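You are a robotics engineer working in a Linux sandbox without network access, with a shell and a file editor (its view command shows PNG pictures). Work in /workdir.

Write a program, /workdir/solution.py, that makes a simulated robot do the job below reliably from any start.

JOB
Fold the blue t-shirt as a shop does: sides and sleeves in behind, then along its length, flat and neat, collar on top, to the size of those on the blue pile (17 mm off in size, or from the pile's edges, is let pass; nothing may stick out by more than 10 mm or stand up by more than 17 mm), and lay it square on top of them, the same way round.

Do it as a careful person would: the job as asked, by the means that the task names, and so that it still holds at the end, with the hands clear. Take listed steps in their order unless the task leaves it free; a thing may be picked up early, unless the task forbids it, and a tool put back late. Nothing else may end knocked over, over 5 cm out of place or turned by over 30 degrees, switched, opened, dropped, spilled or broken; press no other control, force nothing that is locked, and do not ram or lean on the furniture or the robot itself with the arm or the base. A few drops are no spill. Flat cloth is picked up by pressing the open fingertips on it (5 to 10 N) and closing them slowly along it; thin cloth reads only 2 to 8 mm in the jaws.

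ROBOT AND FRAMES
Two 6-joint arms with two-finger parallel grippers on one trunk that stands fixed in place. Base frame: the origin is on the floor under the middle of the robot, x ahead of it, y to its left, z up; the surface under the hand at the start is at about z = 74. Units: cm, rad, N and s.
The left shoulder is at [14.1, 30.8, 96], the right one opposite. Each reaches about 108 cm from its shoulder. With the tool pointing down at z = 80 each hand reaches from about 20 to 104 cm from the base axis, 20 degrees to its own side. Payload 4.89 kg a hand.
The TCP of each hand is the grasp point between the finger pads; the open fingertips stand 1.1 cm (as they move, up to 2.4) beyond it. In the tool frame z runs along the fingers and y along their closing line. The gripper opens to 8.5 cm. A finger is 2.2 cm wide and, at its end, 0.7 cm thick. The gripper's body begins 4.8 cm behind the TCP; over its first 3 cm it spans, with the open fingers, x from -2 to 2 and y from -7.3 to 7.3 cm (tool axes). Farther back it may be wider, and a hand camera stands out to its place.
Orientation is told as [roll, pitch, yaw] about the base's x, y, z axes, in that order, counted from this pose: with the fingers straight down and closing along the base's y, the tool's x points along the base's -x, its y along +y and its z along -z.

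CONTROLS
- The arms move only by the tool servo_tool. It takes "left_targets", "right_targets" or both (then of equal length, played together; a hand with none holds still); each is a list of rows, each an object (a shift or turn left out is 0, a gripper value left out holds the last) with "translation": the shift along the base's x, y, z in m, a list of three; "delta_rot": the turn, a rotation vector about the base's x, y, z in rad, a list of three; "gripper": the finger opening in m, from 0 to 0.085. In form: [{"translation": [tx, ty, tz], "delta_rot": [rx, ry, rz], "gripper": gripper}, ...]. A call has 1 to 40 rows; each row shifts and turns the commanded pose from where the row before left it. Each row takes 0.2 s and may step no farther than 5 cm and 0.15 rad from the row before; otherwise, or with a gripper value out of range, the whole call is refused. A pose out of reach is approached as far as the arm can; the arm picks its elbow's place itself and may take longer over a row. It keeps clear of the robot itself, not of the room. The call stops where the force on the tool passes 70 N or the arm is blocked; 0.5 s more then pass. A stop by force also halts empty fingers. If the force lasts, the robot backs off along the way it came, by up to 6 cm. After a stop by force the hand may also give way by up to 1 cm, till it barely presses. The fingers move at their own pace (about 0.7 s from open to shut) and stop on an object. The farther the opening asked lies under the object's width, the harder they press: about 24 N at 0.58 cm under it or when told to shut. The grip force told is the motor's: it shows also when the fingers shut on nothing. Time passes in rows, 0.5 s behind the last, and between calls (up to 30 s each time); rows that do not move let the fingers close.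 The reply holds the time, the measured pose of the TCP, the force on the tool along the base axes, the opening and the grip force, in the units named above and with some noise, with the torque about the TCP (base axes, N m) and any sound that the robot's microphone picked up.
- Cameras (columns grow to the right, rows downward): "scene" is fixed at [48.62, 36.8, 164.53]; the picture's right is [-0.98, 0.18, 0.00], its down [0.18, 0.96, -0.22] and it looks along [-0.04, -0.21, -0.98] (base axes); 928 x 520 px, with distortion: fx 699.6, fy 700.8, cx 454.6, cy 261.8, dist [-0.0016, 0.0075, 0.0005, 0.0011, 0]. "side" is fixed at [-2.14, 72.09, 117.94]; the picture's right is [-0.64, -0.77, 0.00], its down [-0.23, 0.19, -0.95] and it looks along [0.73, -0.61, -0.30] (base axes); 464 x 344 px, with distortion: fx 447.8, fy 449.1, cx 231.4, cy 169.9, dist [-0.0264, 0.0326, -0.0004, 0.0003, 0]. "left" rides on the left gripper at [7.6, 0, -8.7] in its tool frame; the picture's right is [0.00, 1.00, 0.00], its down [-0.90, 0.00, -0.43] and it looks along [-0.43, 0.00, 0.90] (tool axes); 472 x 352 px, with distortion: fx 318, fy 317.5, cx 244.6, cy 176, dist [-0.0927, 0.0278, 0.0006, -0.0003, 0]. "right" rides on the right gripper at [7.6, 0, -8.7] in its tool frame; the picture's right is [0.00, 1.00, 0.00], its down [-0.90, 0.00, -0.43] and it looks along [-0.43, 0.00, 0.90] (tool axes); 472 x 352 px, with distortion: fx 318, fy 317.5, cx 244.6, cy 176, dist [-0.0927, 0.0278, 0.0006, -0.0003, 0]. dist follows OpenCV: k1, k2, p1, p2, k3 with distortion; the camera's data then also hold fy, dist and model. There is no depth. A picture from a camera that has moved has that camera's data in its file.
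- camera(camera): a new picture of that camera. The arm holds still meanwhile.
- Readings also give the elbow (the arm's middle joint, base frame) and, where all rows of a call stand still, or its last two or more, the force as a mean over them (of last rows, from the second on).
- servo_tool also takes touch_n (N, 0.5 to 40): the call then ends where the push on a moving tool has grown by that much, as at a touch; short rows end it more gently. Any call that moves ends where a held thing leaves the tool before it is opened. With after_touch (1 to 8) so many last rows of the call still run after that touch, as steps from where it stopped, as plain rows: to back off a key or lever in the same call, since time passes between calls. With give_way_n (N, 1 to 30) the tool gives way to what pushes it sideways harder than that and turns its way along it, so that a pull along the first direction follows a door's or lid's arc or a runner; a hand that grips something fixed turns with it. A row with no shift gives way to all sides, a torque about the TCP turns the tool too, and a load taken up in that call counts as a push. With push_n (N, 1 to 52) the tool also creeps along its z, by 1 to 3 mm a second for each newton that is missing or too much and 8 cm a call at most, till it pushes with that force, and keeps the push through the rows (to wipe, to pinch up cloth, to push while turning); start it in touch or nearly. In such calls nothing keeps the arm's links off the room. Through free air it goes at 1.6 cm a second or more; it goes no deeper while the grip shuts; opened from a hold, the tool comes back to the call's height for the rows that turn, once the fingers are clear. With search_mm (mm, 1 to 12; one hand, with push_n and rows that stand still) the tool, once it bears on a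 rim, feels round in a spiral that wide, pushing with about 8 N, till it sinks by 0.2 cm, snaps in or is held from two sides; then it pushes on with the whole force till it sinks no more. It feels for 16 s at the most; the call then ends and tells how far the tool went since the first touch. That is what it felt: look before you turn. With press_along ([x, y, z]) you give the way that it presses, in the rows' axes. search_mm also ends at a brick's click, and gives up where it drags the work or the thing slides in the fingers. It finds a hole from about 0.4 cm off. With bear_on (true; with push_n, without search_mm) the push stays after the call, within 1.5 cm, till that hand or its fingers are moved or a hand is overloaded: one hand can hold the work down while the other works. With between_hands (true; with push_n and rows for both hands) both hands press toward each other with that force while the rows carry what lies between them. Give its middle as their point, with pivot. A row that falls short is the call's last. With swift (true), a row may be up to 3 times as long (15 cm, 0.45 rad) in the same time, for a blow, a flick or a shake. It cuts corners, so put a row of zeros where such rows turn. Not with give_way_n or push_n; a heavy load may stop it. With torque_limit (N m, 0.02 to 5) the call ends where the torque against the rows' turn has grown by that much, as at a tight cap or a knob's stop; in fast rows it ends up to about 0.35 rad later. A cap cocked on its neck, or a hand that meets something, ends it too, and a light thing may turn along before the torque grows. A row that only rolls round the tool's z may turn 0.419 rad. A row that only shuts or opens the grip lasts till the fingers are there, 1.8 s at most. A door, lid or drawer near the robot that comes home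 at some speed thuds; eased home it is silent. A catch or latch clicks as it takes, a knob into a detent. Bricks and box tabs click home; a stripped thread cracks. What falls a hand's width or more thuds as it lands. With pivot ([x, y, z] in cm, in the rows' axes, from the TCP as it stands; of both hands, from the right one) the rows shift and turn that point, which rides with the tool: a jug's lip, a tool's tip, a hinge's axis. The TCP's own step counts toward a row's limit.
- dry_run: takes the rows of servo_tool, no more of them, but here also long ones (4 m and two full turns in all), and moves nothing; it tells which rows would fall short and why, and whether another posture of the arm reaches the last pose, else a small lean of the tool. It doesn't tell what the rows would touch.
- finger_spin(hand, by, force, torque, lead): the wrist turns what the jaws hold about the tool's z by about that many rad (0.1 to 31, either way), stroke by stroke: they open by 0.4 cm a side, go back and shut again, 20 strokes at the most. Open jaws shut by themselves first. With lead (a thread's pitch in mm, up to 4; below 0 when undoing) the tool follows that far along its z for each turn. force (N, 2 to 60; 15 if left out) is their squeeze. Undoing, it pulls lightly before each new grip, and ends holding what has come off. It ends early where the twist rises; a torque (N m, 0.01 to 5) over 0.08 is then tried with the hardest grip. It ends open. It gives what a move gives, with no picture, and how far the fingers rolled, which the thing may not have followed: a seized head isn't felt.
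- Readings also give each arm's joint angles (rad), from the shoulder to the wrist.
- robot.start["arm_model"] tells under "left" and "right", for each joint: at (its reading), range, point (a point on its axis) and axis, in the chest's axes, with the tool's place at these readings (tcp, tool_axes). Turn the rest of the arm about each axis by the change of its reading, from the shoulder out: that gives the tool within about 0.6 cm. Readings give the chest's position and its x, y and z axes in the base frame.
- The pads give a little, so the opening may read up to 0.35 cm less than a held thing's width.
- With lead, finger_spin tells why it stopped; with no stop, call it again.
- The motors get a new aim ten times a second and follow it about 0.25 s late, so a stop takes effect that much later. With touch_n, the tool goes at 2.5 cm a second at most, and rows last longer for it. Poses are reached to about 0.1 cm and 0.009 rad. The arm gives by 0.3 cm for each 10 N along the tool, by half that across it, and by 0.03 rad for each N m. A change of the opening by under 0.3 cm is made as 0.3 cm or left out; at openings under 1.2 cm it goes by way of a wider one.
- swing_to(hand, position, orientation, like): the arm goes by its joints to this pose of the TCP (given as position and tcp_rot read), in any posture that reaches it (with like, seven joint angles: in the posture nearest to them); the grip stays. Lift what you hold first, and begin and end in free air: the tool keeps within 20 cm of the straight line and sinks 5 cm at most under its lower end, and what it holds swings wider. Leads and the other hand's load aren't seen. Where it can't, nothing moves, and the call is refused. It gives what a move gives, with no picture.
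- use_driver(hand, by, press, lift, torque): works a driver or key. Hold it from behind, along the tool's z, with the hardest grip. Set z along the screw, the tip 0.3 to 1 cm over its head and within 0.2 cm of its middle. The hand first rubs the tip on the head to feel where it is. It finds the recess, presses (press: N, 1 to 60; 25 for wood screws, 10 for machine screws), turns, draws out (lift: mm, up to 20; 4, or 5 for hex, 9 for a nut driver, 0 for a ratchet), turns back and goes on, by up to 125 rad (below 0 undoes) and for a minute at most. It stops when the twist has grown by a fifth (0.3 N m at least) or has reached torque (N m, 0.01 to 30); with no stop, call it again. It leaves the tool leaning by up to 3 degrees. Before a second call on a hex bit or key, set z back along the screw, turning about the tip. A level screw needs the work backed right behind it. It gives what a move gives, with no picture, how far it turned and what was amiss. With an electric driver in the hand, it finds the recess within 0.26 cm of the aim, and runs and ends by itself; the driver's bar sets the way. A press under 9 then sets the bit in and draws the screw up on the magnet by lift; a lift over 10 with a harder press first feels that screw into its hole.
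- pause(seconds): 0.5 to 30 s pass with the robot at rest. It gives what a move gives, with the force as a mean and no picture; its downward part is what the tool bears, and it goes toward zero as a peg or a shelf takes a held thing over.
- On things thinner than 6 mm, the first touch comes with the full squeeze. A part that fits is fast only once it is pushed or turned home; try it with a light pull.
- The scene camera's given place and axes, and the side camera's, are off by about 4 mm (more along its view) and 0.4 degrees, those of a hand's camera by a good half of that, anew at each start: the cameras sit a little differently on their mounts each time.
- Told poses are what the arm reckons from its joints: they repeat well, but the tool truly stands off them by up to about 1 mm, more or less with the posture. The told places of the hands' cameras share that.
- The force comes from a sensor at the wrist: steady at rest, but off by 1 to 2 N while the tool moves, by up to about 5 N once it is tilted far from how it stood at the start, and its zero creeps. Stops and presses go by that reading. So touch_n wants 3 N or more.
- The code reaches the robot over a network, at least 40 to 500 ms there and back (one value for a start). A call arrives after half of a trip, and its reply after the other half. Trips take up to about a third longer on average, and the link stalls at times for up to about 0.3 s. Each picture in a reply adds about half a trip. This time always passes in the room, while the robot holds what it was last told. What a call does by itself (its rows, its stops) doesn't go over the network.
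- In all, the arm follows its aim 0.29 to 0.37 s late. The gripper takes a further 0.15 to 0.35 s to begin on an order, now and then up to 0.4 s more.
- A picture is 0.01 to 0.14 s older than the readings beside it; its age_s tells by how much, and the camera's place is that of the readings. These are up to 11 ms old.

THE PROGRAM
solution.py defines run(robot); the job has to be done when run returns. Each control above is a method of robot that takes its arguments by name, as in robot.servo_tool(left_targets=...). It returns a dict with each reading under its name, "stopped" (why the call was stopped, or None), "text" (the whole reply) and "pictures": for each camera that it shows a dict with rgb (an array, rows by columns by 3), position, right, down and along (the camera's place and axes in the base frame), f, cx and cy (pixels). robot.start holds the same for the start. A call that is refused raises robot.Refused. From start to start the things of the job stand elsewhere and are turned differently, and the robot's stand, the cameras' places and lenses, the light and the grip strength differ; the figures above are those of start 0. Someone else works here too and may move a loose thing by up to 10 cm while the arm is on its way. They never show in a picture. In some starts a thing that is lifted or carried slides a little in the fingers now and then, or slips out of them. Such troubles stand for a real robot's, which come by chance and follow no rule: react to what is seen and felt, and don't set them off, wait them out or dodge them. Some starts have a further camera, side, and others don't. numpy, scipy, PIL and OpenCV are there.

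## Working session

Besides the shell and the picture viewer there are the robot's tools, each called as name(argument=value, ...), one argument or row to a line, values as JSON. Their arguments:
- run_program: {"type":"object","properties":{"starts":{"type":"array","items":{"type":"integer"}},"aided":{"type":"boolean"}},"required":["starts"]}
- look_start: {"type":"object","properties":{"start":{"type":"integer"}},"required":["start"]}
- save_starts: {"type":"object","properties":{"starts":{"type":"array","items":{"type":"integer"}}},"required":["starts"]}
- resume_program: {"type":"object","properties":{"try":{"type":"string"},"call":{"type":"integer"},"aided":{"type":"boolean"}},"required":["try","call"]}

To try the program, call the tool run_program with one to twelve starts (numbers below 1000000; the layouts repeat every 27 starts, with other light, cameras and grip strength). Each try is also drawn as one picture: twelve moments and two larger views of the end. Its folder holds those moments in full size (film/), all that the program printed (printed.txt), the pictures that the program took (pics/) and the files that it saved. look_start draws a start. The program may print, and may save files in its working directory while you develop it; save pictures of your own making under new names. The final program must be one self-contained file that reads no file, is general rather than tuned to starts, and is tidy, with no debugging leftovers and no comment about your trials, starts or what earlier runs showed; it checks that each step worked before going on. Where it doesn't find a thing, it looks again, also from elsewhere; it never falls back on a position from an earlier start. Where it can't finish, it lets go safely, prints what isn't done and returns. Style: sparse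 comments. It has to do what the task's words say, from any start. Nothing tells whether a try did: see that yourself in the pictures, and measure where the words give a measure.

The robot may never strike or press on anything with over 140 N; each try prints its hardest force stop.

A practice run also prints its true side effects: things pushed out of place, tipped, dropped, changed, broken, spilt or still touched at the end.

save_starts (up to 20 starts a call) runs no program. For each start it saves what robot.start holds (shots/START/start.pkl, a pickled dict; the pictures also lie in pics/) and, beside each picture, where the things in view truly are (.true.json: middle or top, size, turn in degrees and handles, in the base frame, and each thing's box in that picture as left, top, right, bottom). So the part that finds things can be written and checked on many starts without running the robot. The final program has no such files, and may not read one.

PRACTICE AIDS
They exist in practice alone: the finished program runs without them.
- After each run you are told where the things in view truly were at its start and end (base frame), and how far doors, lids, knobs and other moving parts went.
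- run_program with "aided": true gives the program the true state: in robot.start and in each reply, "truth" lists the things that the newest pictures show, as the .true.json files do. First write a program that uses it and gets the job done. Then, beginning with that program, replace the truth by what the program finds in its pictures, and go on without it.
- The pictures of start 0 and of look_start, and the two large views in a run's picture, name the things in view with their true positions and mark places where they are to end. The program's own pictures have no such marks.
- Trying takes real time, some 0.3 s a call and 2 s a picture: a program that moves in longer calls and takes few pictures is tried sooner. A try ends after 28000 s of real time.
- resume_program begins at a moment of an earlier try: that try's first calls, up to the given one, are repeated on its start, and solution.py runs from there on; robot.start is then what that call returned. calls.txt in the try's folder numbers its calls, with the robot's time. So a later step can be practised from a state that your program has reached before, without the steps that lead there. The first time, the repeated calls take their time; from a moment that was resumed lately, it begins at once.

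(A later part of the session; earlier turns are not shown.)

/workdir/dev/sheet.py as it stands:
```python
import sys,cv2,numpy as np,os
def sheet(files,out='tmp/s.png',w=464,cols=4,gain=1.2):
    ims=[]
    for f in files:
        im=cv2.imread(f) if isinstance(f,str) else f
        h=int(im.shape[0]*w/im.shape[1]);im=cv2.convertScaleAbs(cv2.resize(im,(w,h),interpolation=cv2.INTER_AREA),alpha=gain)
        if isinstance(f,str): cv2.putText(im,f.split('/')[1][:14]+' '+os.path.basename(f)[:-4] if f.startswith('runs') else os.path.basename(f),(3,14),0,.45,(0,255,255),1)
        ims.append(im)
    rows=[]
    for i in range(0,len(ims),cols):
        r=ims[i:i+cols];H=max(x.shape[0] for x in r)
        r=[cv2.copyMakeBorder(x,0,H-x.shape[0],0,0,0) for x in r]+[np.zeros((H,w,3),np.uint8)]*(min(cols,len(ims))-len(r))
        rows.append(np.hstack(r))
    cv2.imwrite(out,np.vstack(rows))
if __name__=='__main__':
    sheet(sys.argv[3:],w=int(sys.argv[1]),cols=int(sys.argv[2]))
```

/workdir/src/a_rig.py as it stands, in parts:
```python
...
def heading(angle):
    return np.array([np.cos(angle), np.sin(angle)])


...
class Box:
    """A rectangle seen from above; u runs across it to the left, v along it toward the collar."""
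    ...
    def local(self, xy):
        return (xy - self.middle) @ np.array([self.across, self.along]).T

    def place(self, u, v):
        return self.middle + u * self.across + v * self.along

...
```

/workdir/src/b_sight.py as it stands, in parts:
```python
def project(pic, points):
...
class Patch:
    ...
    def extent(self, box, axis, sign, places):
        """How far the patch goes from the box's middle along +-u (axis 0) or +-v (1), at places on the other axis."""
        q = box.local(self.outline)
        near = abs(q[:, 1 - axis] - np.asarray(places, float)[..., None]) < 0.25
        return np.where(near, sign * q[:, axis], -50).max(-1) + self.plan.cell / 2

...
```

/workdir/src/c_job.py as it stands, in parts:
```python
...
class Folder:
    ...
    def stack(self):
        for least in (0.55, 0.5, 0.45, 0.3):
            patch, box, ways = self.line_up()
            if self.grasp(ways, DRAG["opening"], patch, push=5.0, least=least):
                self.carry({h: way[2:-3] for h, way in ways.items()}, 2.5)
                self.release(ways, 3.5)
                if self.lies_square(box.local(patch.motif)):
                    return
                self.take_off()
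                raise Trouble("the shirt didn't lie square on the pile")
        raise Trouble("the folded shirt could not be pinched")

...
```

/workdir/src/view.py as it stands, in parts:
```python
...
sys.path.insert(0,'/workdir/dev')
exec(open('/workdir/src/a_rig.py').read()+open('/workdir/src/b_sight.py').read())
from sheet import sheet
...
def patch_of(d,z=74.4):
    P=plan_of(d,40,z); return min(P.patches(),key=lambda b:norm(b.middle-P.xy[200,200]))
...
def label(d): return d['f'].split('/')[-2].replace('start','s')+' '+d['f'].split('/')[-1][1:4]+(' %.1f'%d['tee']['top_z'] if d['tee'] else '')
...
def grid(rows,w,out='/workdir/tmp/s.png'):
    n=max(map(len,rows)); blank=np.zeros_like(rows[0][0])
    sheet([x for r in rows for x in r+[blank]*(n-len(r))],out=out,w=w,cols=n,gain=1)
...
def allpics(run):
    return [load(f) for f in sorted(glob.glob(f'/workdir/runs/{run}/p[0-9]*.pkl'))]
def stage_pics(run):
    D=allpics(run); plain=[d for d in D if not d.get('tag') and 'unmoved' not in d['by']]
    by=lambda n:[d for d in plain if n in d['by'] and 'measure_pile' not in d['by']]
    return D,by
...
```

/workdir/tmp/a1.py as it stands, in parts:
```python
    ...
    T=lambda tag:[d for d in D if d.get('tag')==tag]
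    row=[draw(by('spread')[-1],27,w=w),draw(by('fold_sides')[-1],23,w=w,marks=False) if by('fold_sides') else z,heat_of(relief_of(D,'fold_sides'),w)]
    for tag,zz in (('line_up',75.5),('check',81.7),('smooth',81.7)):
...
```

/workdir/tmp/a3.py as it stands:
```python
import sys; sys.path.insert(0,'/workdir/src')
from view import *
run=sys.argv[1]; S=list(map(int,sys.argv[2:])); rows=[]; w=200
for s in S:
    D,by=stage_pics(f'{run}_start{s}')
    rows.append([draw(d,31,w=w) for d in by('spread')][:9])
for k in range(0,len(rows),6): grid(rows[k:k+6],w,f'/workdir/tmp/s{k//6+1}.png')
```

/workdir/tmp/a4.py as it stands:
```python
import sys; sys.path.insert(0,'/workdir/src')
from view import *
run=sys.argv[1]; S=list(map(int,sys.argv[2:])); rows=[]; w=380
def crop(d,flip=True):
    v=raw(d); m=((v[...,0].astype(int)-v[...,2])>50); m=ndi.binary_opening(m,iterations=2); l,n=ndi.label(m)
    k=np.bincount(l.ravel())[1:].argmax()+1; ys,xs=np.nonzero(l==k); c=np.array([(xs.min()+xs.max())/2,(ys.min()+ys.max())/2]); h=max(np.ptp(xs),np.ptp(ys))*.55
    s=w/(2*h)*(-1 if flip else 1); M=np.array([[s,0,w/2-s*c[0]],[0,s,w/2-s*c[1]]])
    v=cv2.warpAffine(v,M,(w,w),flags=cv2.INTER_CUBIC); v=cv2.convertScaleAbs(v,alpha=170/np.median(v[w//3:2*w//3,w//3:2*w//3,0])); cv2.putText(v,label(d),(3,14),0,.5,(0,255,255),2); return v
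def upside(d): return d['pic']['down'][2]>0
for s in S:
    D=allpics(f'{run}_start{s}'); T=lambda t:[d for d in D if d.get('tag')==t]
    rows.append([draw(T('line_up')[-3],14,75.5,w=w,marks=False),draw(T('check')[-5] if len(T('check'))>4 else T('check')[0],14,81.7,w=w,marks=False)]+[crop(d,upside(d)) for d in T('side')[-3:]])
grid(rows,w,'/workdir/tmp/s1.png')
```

View /workdir/tmp/s1.png

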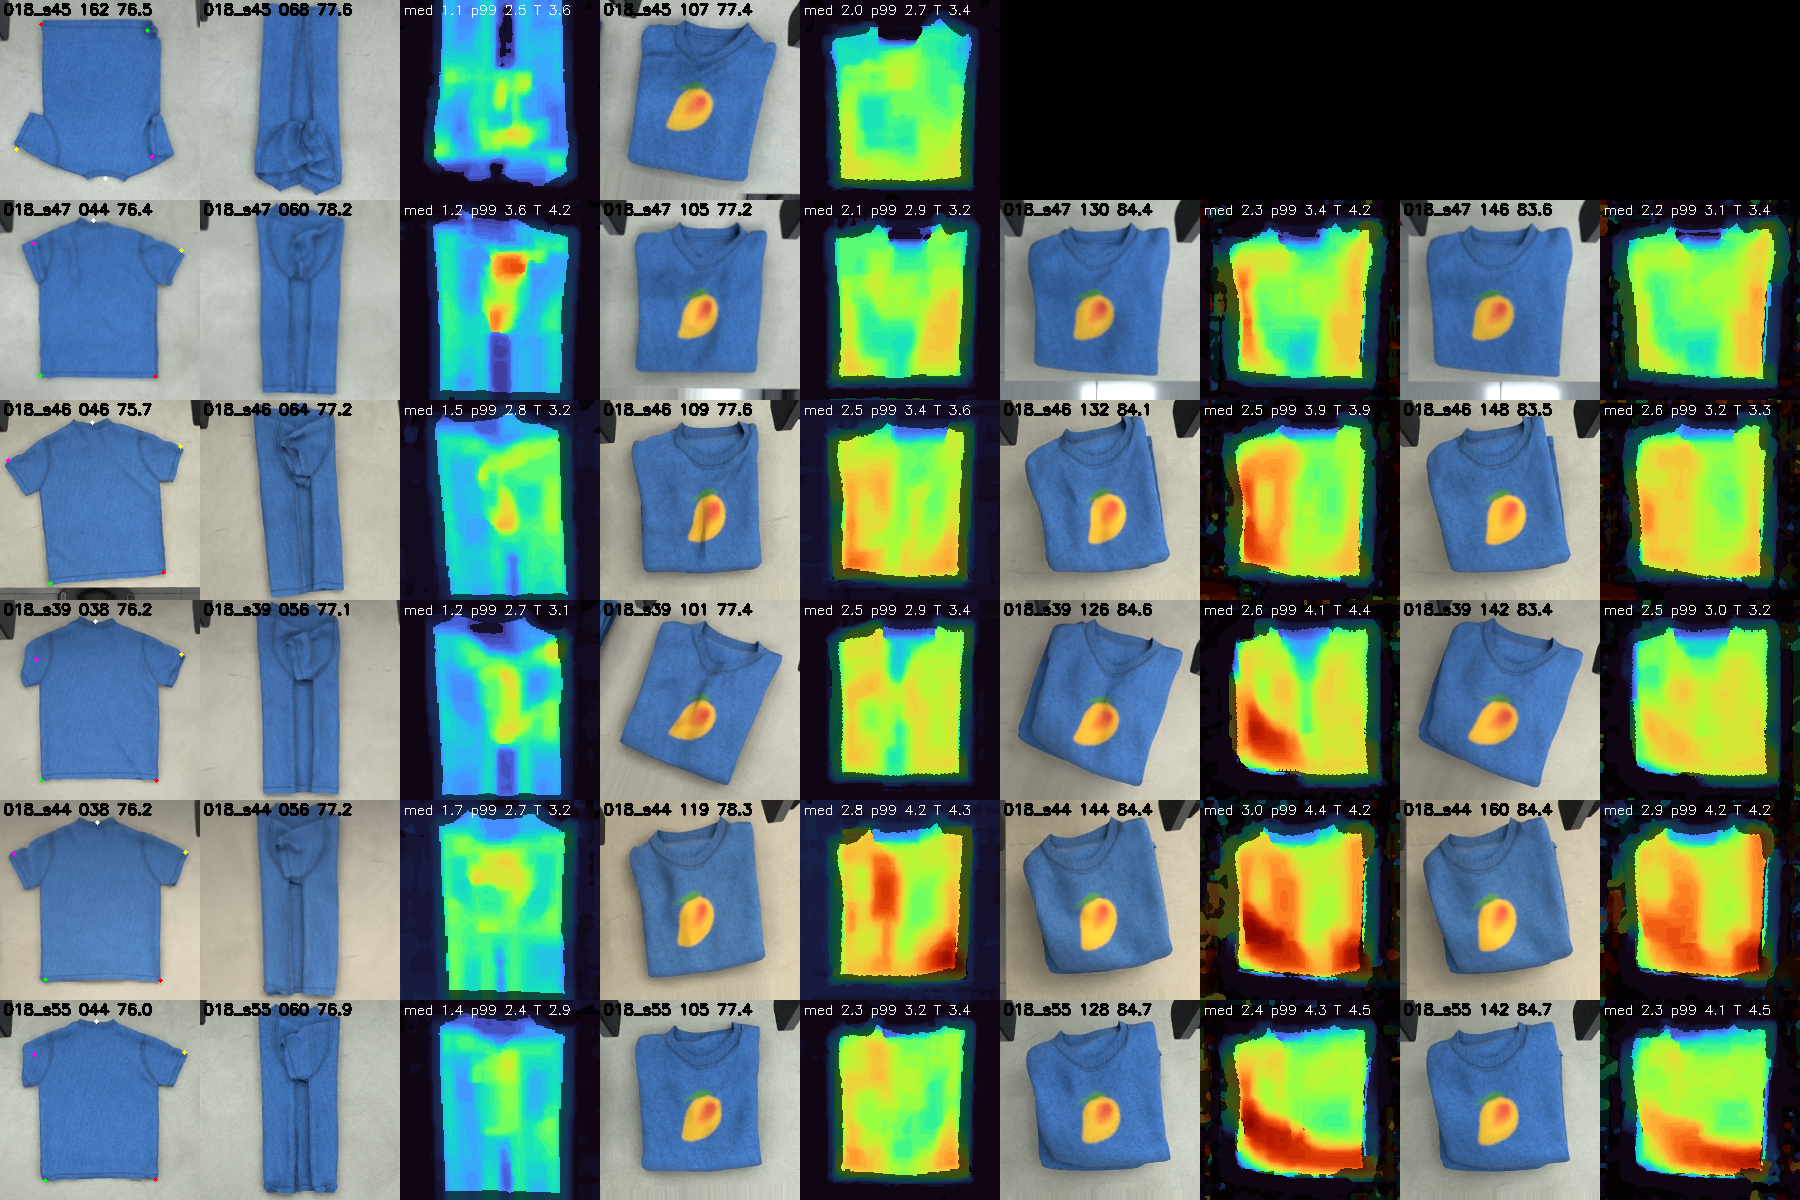

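View /workdir/tmp/s2.png

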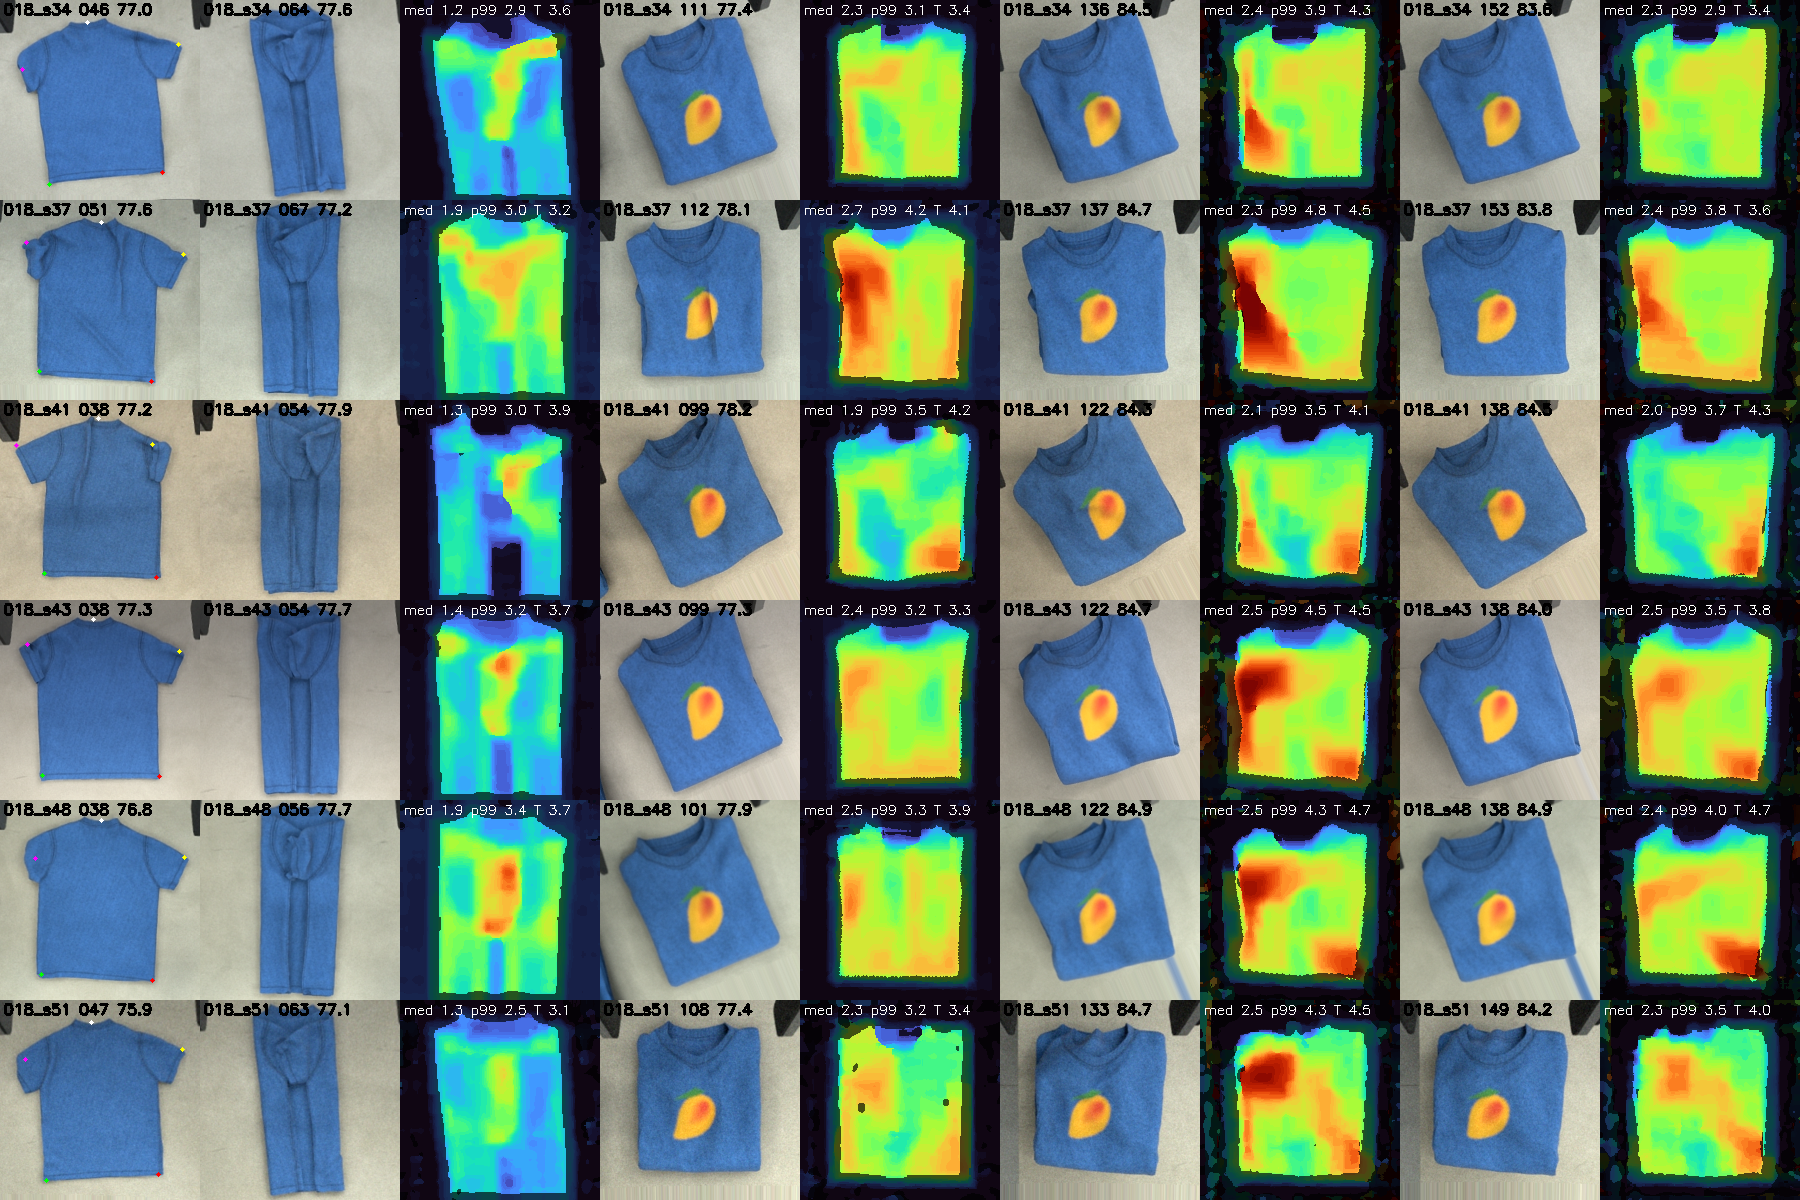

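```bash
cd /workdir
python3 - <<'E'
import sys; sys.path.insert(0,'/workdir/src')
from view import *
rows=[];w=310
def aligned(d,pile,z,half=15,truthbox=True):
    n=w; u,v=np.meshgrid(np.linspace(half,-half,n),np.linspace(half,-half,n)); xy=pile.place(u[...,None],v[...,None])
    uv=project(d['pic'],np.dstack([xy,np.full(u.shape,z)])).astype(np.float32)
    im=cv2.remap(d['pic']['rgb'],uv[...,0],uv[...,1],cv2.INTER_CUBIC)[...,::-1].copy(); im=cv2.convertScaleAbs(im,alpha=170/np.median(im[n//3:2*n//3,n//3:2*n//3,0]))
    k=n/2/half; cv2.rectangle(im,(int(n/2-9.45*k),int(n/2-11.45*k)),(int(n/2+9.45*k),int(n/2+11.45*k)),(0,0,255),1)
    cv2.putText(im,label(d),(3,14),0,.5,(0,0,0),2); return im
for s in (46,47,34,37,41,39,43,51):
    D=allpics(f'018_start{s}'); T=lambda t:[d for d in D if d.get('tag')==t]
    P=[d for d in D if 'measure_pile' in d['by']][-1]
    def box(d):
        t=d['pile'][0]; return Box(t['centre'][:2],heading(np.radians(t['yaw']+90)))
    pb=box(P); L=[d for d in D if 'folded' in d['by']][-1]; p=patch_of(L,75.4); b=p.box(p.middle-p.motif)
    C=[d for d in D if 'lies_square' in d['by'] and not d.get('tag')]
    r=[aligned(L,b,75.6),aligned(C[0],pb,81.8),aligned(C[-1],pb,81.8)]
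    rows.append(r)
rows[-1][0]=aligned(P,pb,79.3)
grid([rows[i]+rows[i+1] for i in range(0,8,2)],w,'/workdir/tmp/s1.png')
E
```

```text
(no output)
```

View /workdir/tmp/s1.png

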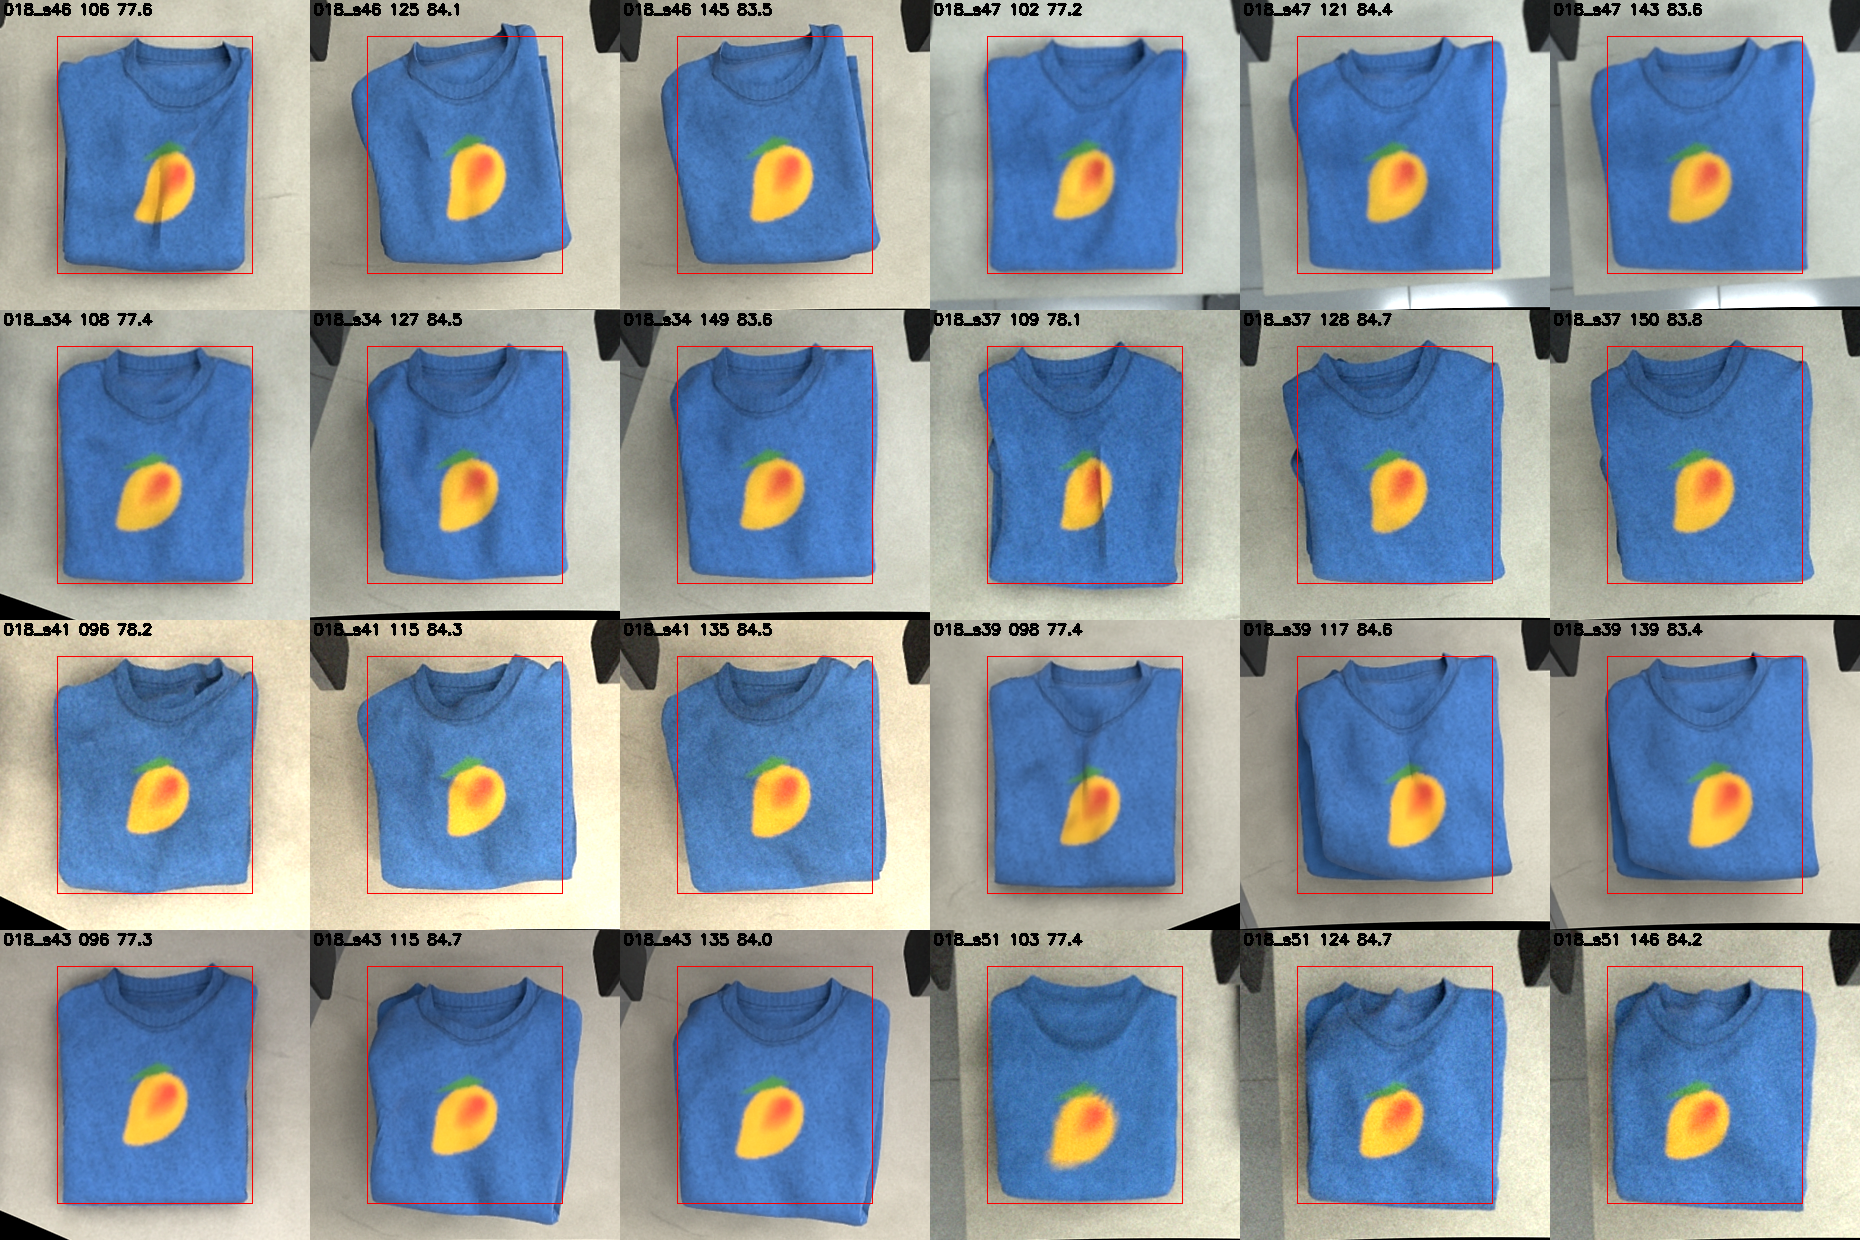

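```bash
cd /workdir; python3 tmp/a4.py 018 44 41 48 55; python3 - <<'E'
import sys; sys.path.insert(0,'/workdir/src')
from view import *
rowsv=np.array([2,8,14,19,25,30,34,37,39.])
A=[]
for s in (55,34,37,39,41,43,44,45,46,47,48,51):
    D,by=stage_pics(f'018_start{s}')
    d=by('fold_side')[-1]; p=patch_of(d,74.8); t=d['tee']
    b=p.box(np.array(t['neck'][:2])-p.middle); b=Box(b.place(0,-b.length/2),b.along)
    l,r=p.extent(b,0,1,rowsv),p.extent(b,0,-1,rowsv)
    L=[d for d in D if 'folded' in d['by']][0]; q=patch_of(L,75.4); c=q.box(q.middle-q.motif); rv=np.array([-9,-5,0,4,7.])
    print(s,np.round(l+r,1),'neck u %.1f'%b.local(np.array(t['neck'][:2]))[0],'| pkg',np.round(q.extent(c,0,1,rv)+q.extent(c,0,-1,rv),1),'%.1f'%c.length,'T %.1f'%(L['tee']['top_z']-74))
    A.append(l+r)
print(np.round(np.median(A,0),1))
E
```

```text
55 [16.6 17.  17.  17.  17.  17.6 18.  18.2 18.4] neck u 0.6 | pkg [17.4 17.  17.6 18.  18.2] 21.9 T 3.7
34 [16.2 16.5 16.9 17.  17.4 17.8 18.6 18.6 18.1] neck u 0.4 | pkg [17.4 17.4 18.  18.2 19. ] 22.6 T 3.5
37 [16.8 17.2 17.6 17.6 17.8 18.  18.4 18.8 19. ] neck u -1.9 | pkg [17.6 18.  18.4 18.8 19.2] 23.7 T 4.1
39 [17.2 17.2 17.4 17.4 17.6 18.  18.6 18.4 18.4] neck u 1.6 | pkg [17.8 17.6 18.2 18.4 19. ] 21.6 T 4.4
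41 [16.6 17.4 17.6 17.8 18.2 18.2 18.6 18.8 19. ] neck u 2.9 | pkg [18.6 18.4 18.6 19.  19.4] 22.1 T 4.1
43 [16.6 17.4 17.6 17.8 18.  18.  18.6 18.8 18.6] neck u 0.9 | pkg [17.8 18.  17.8 18.2 18.8] 23.6 T 3.4
44 [16.4 16.8 17.  17.4 17.4 17.4 18.2 18.4 18.4] neck u -0.2 | pkg [17.6 17.6 18.2 18.2 18.6] 22.2 T 4.3
45 [16.6 17.  17.4 17.6 18.  18.6 19.6 19.6 19. ] neck u 0.8 | pkg [18.  18.  18.6 18.8 20. ] 23.8 T 3.4
46 [16.7 17.1 17.3 17.3 17.7 17.5 17.9 18.3 18.3] neck u 2.0 | pkg [17.9 17.7 17.9 18.3 19. ] 22.6 T 3.6
47 [16.4 16.8 17.6 17.8 18.  18.2 19.  19.6 19.8] neck u 1.6 | pkg [18.  18.  18.6 19.  19.4] 22.0 T 3.5
48 [16.8 17.  17.2 17.4 17.6 17.8 18.2 18.6 18.6] neck u -0.1 | pkg [17.8 17.4 18.  17.6 18. ] 22.8 T 3.9
51 [16.7 16.7 17.1 17.5 17.7 17.9 18.3 18.5 18.3] neck u 0.2 | pkg [18.1 18.3 18.1 17.9 18.3] 22.1 T 3.7
[16.6 17.  17.3 17.5 17.7 17.9 18.5 18.6 18.5]
```

View /workdir/tmp/s1.png

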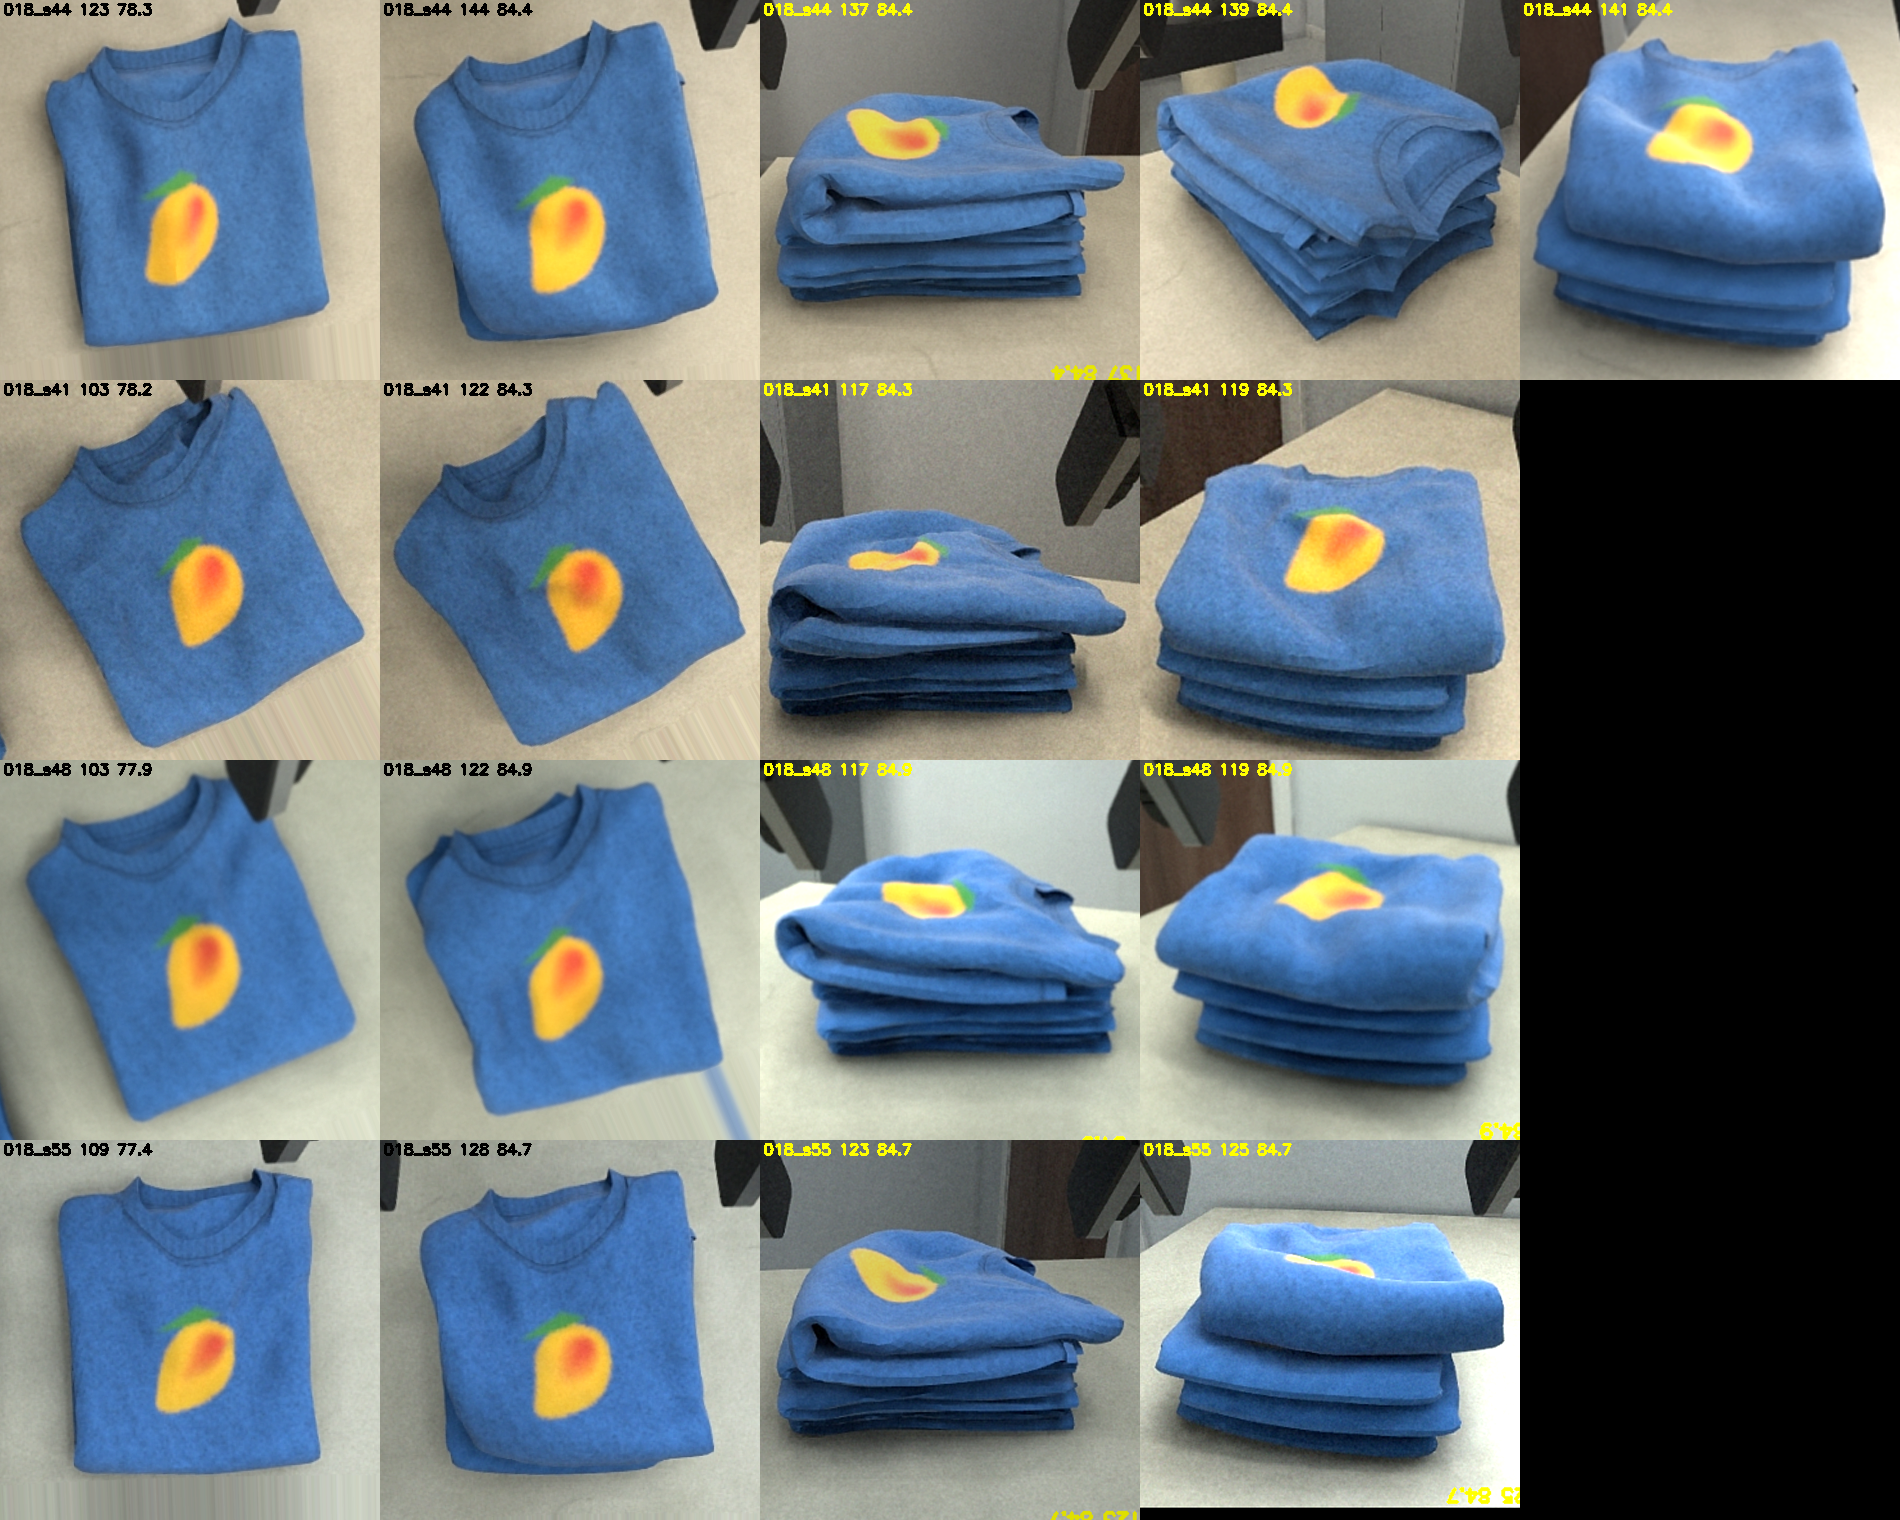

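```bash
cd /workdir; for s in 55 34 37 39 41 43 44 45 46 47 48 51; do echo "== $s"; awk '/relief line_up/{c=9} c>0{c--; print}' runs/018_start$s/log.txt | grep -E "n=7 |n=3 " | cut -c8-120; done; python3 tmp/a3.py 018 45 37 55 47 34 46
```

```text
== 55
#117 t=239.5 n=7  ('l', [74.93, 48.3, 77.0], 0.71, [-1.1, 2.9, 10.2])
== 34
#122 t=246.5 n=3  ('l', [57.27, 66.55, 77.07], 5.52, [-2.1, -0.6, 0.1])
#123 t=248.8 n=7  ('l', [57.84, 65.06, 76.85], 0.64, [-3.0, 1.8, 8.6])
== 37
#124 t=285.4 n=7  ('l', [61.15, 54.05, 76.92], 0.97, [-1.0, -4.0, 12.7])
== 39
#112 t=248.0 n=3  ('l', [53.55, 48.13, 77.04], 5.52, [0.6, -0.5, 1.9])
#113 t=250.5 n=7  ('l', [53.06, 46.66, 76.92], 0.65, [1.4, 2.7, 13.3])
== 41
#111 t=205.7 n=7  ('l', [58.97, 56.26, 76.9], 0.68, [0.6, 1.5, 10.0])
== 43
#110 t=246.7 n=3  ('l', [53.35, 51.27, 77.33], 5.52, [-0.5, 0.7, 0.6])
#111 t=250.0 n=7  ('l', [53.99, 49.88, 76.85], 0.72, [-0.7, 1.3, 11.7])
== 44
#113 t=209.8 n=7  ('l', [61.69, 16.92, 76.85], 0.44, [-2.4, 1.7, 10.2])
#115 t=214.7 n=7  ('l', [65.2, 9.81, 105.26], 8.51, [-0.3, 0.1, 0.0]) ('r', [42.03, -42.0, 112.04], 8.51, [-0.5, 
#131 t=229.2 n=7  ('l', [61.84, 16.79, 76.85], 0.59, [-2.7, 2.3, 11.9])
== 45
#118 t=245.2 n=3  ('l', [56.66, 55.19, 77.12], 5.52, [-0.6, -0.2, 0.6])
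#119 t=247.4 n=7  ('l', [56.4, 53.66, 76.95], 0.48, [-0.9, 2.1, 9.3])
== 46
#121 t=249.4 n=7  ('l', [53.39, 40.44, 76.9], 0.76, [-0.3, -0.3, 11.9])
== 47
#117 t=224.5 n=7  ('l', [48.4, 60.73, 76.86], 0.7, [0.2, 2.7, 11.2])
== 48
#111 t=217.2 n=7  ('l', [74.02, 20.43, 77.01], 0.82, [-2.0, 2.4, 10.7])
== 51
#119 t=244.2 n=3  ('l', [68.06, 55.63, 77.06], 5.52, [-0.1, -0.7, 0.8])
#120 t=246.5 n=7  ('l', [68.16, 54.16, 76.99], 0.72, [-0.2, 1.8, 10.3])
```

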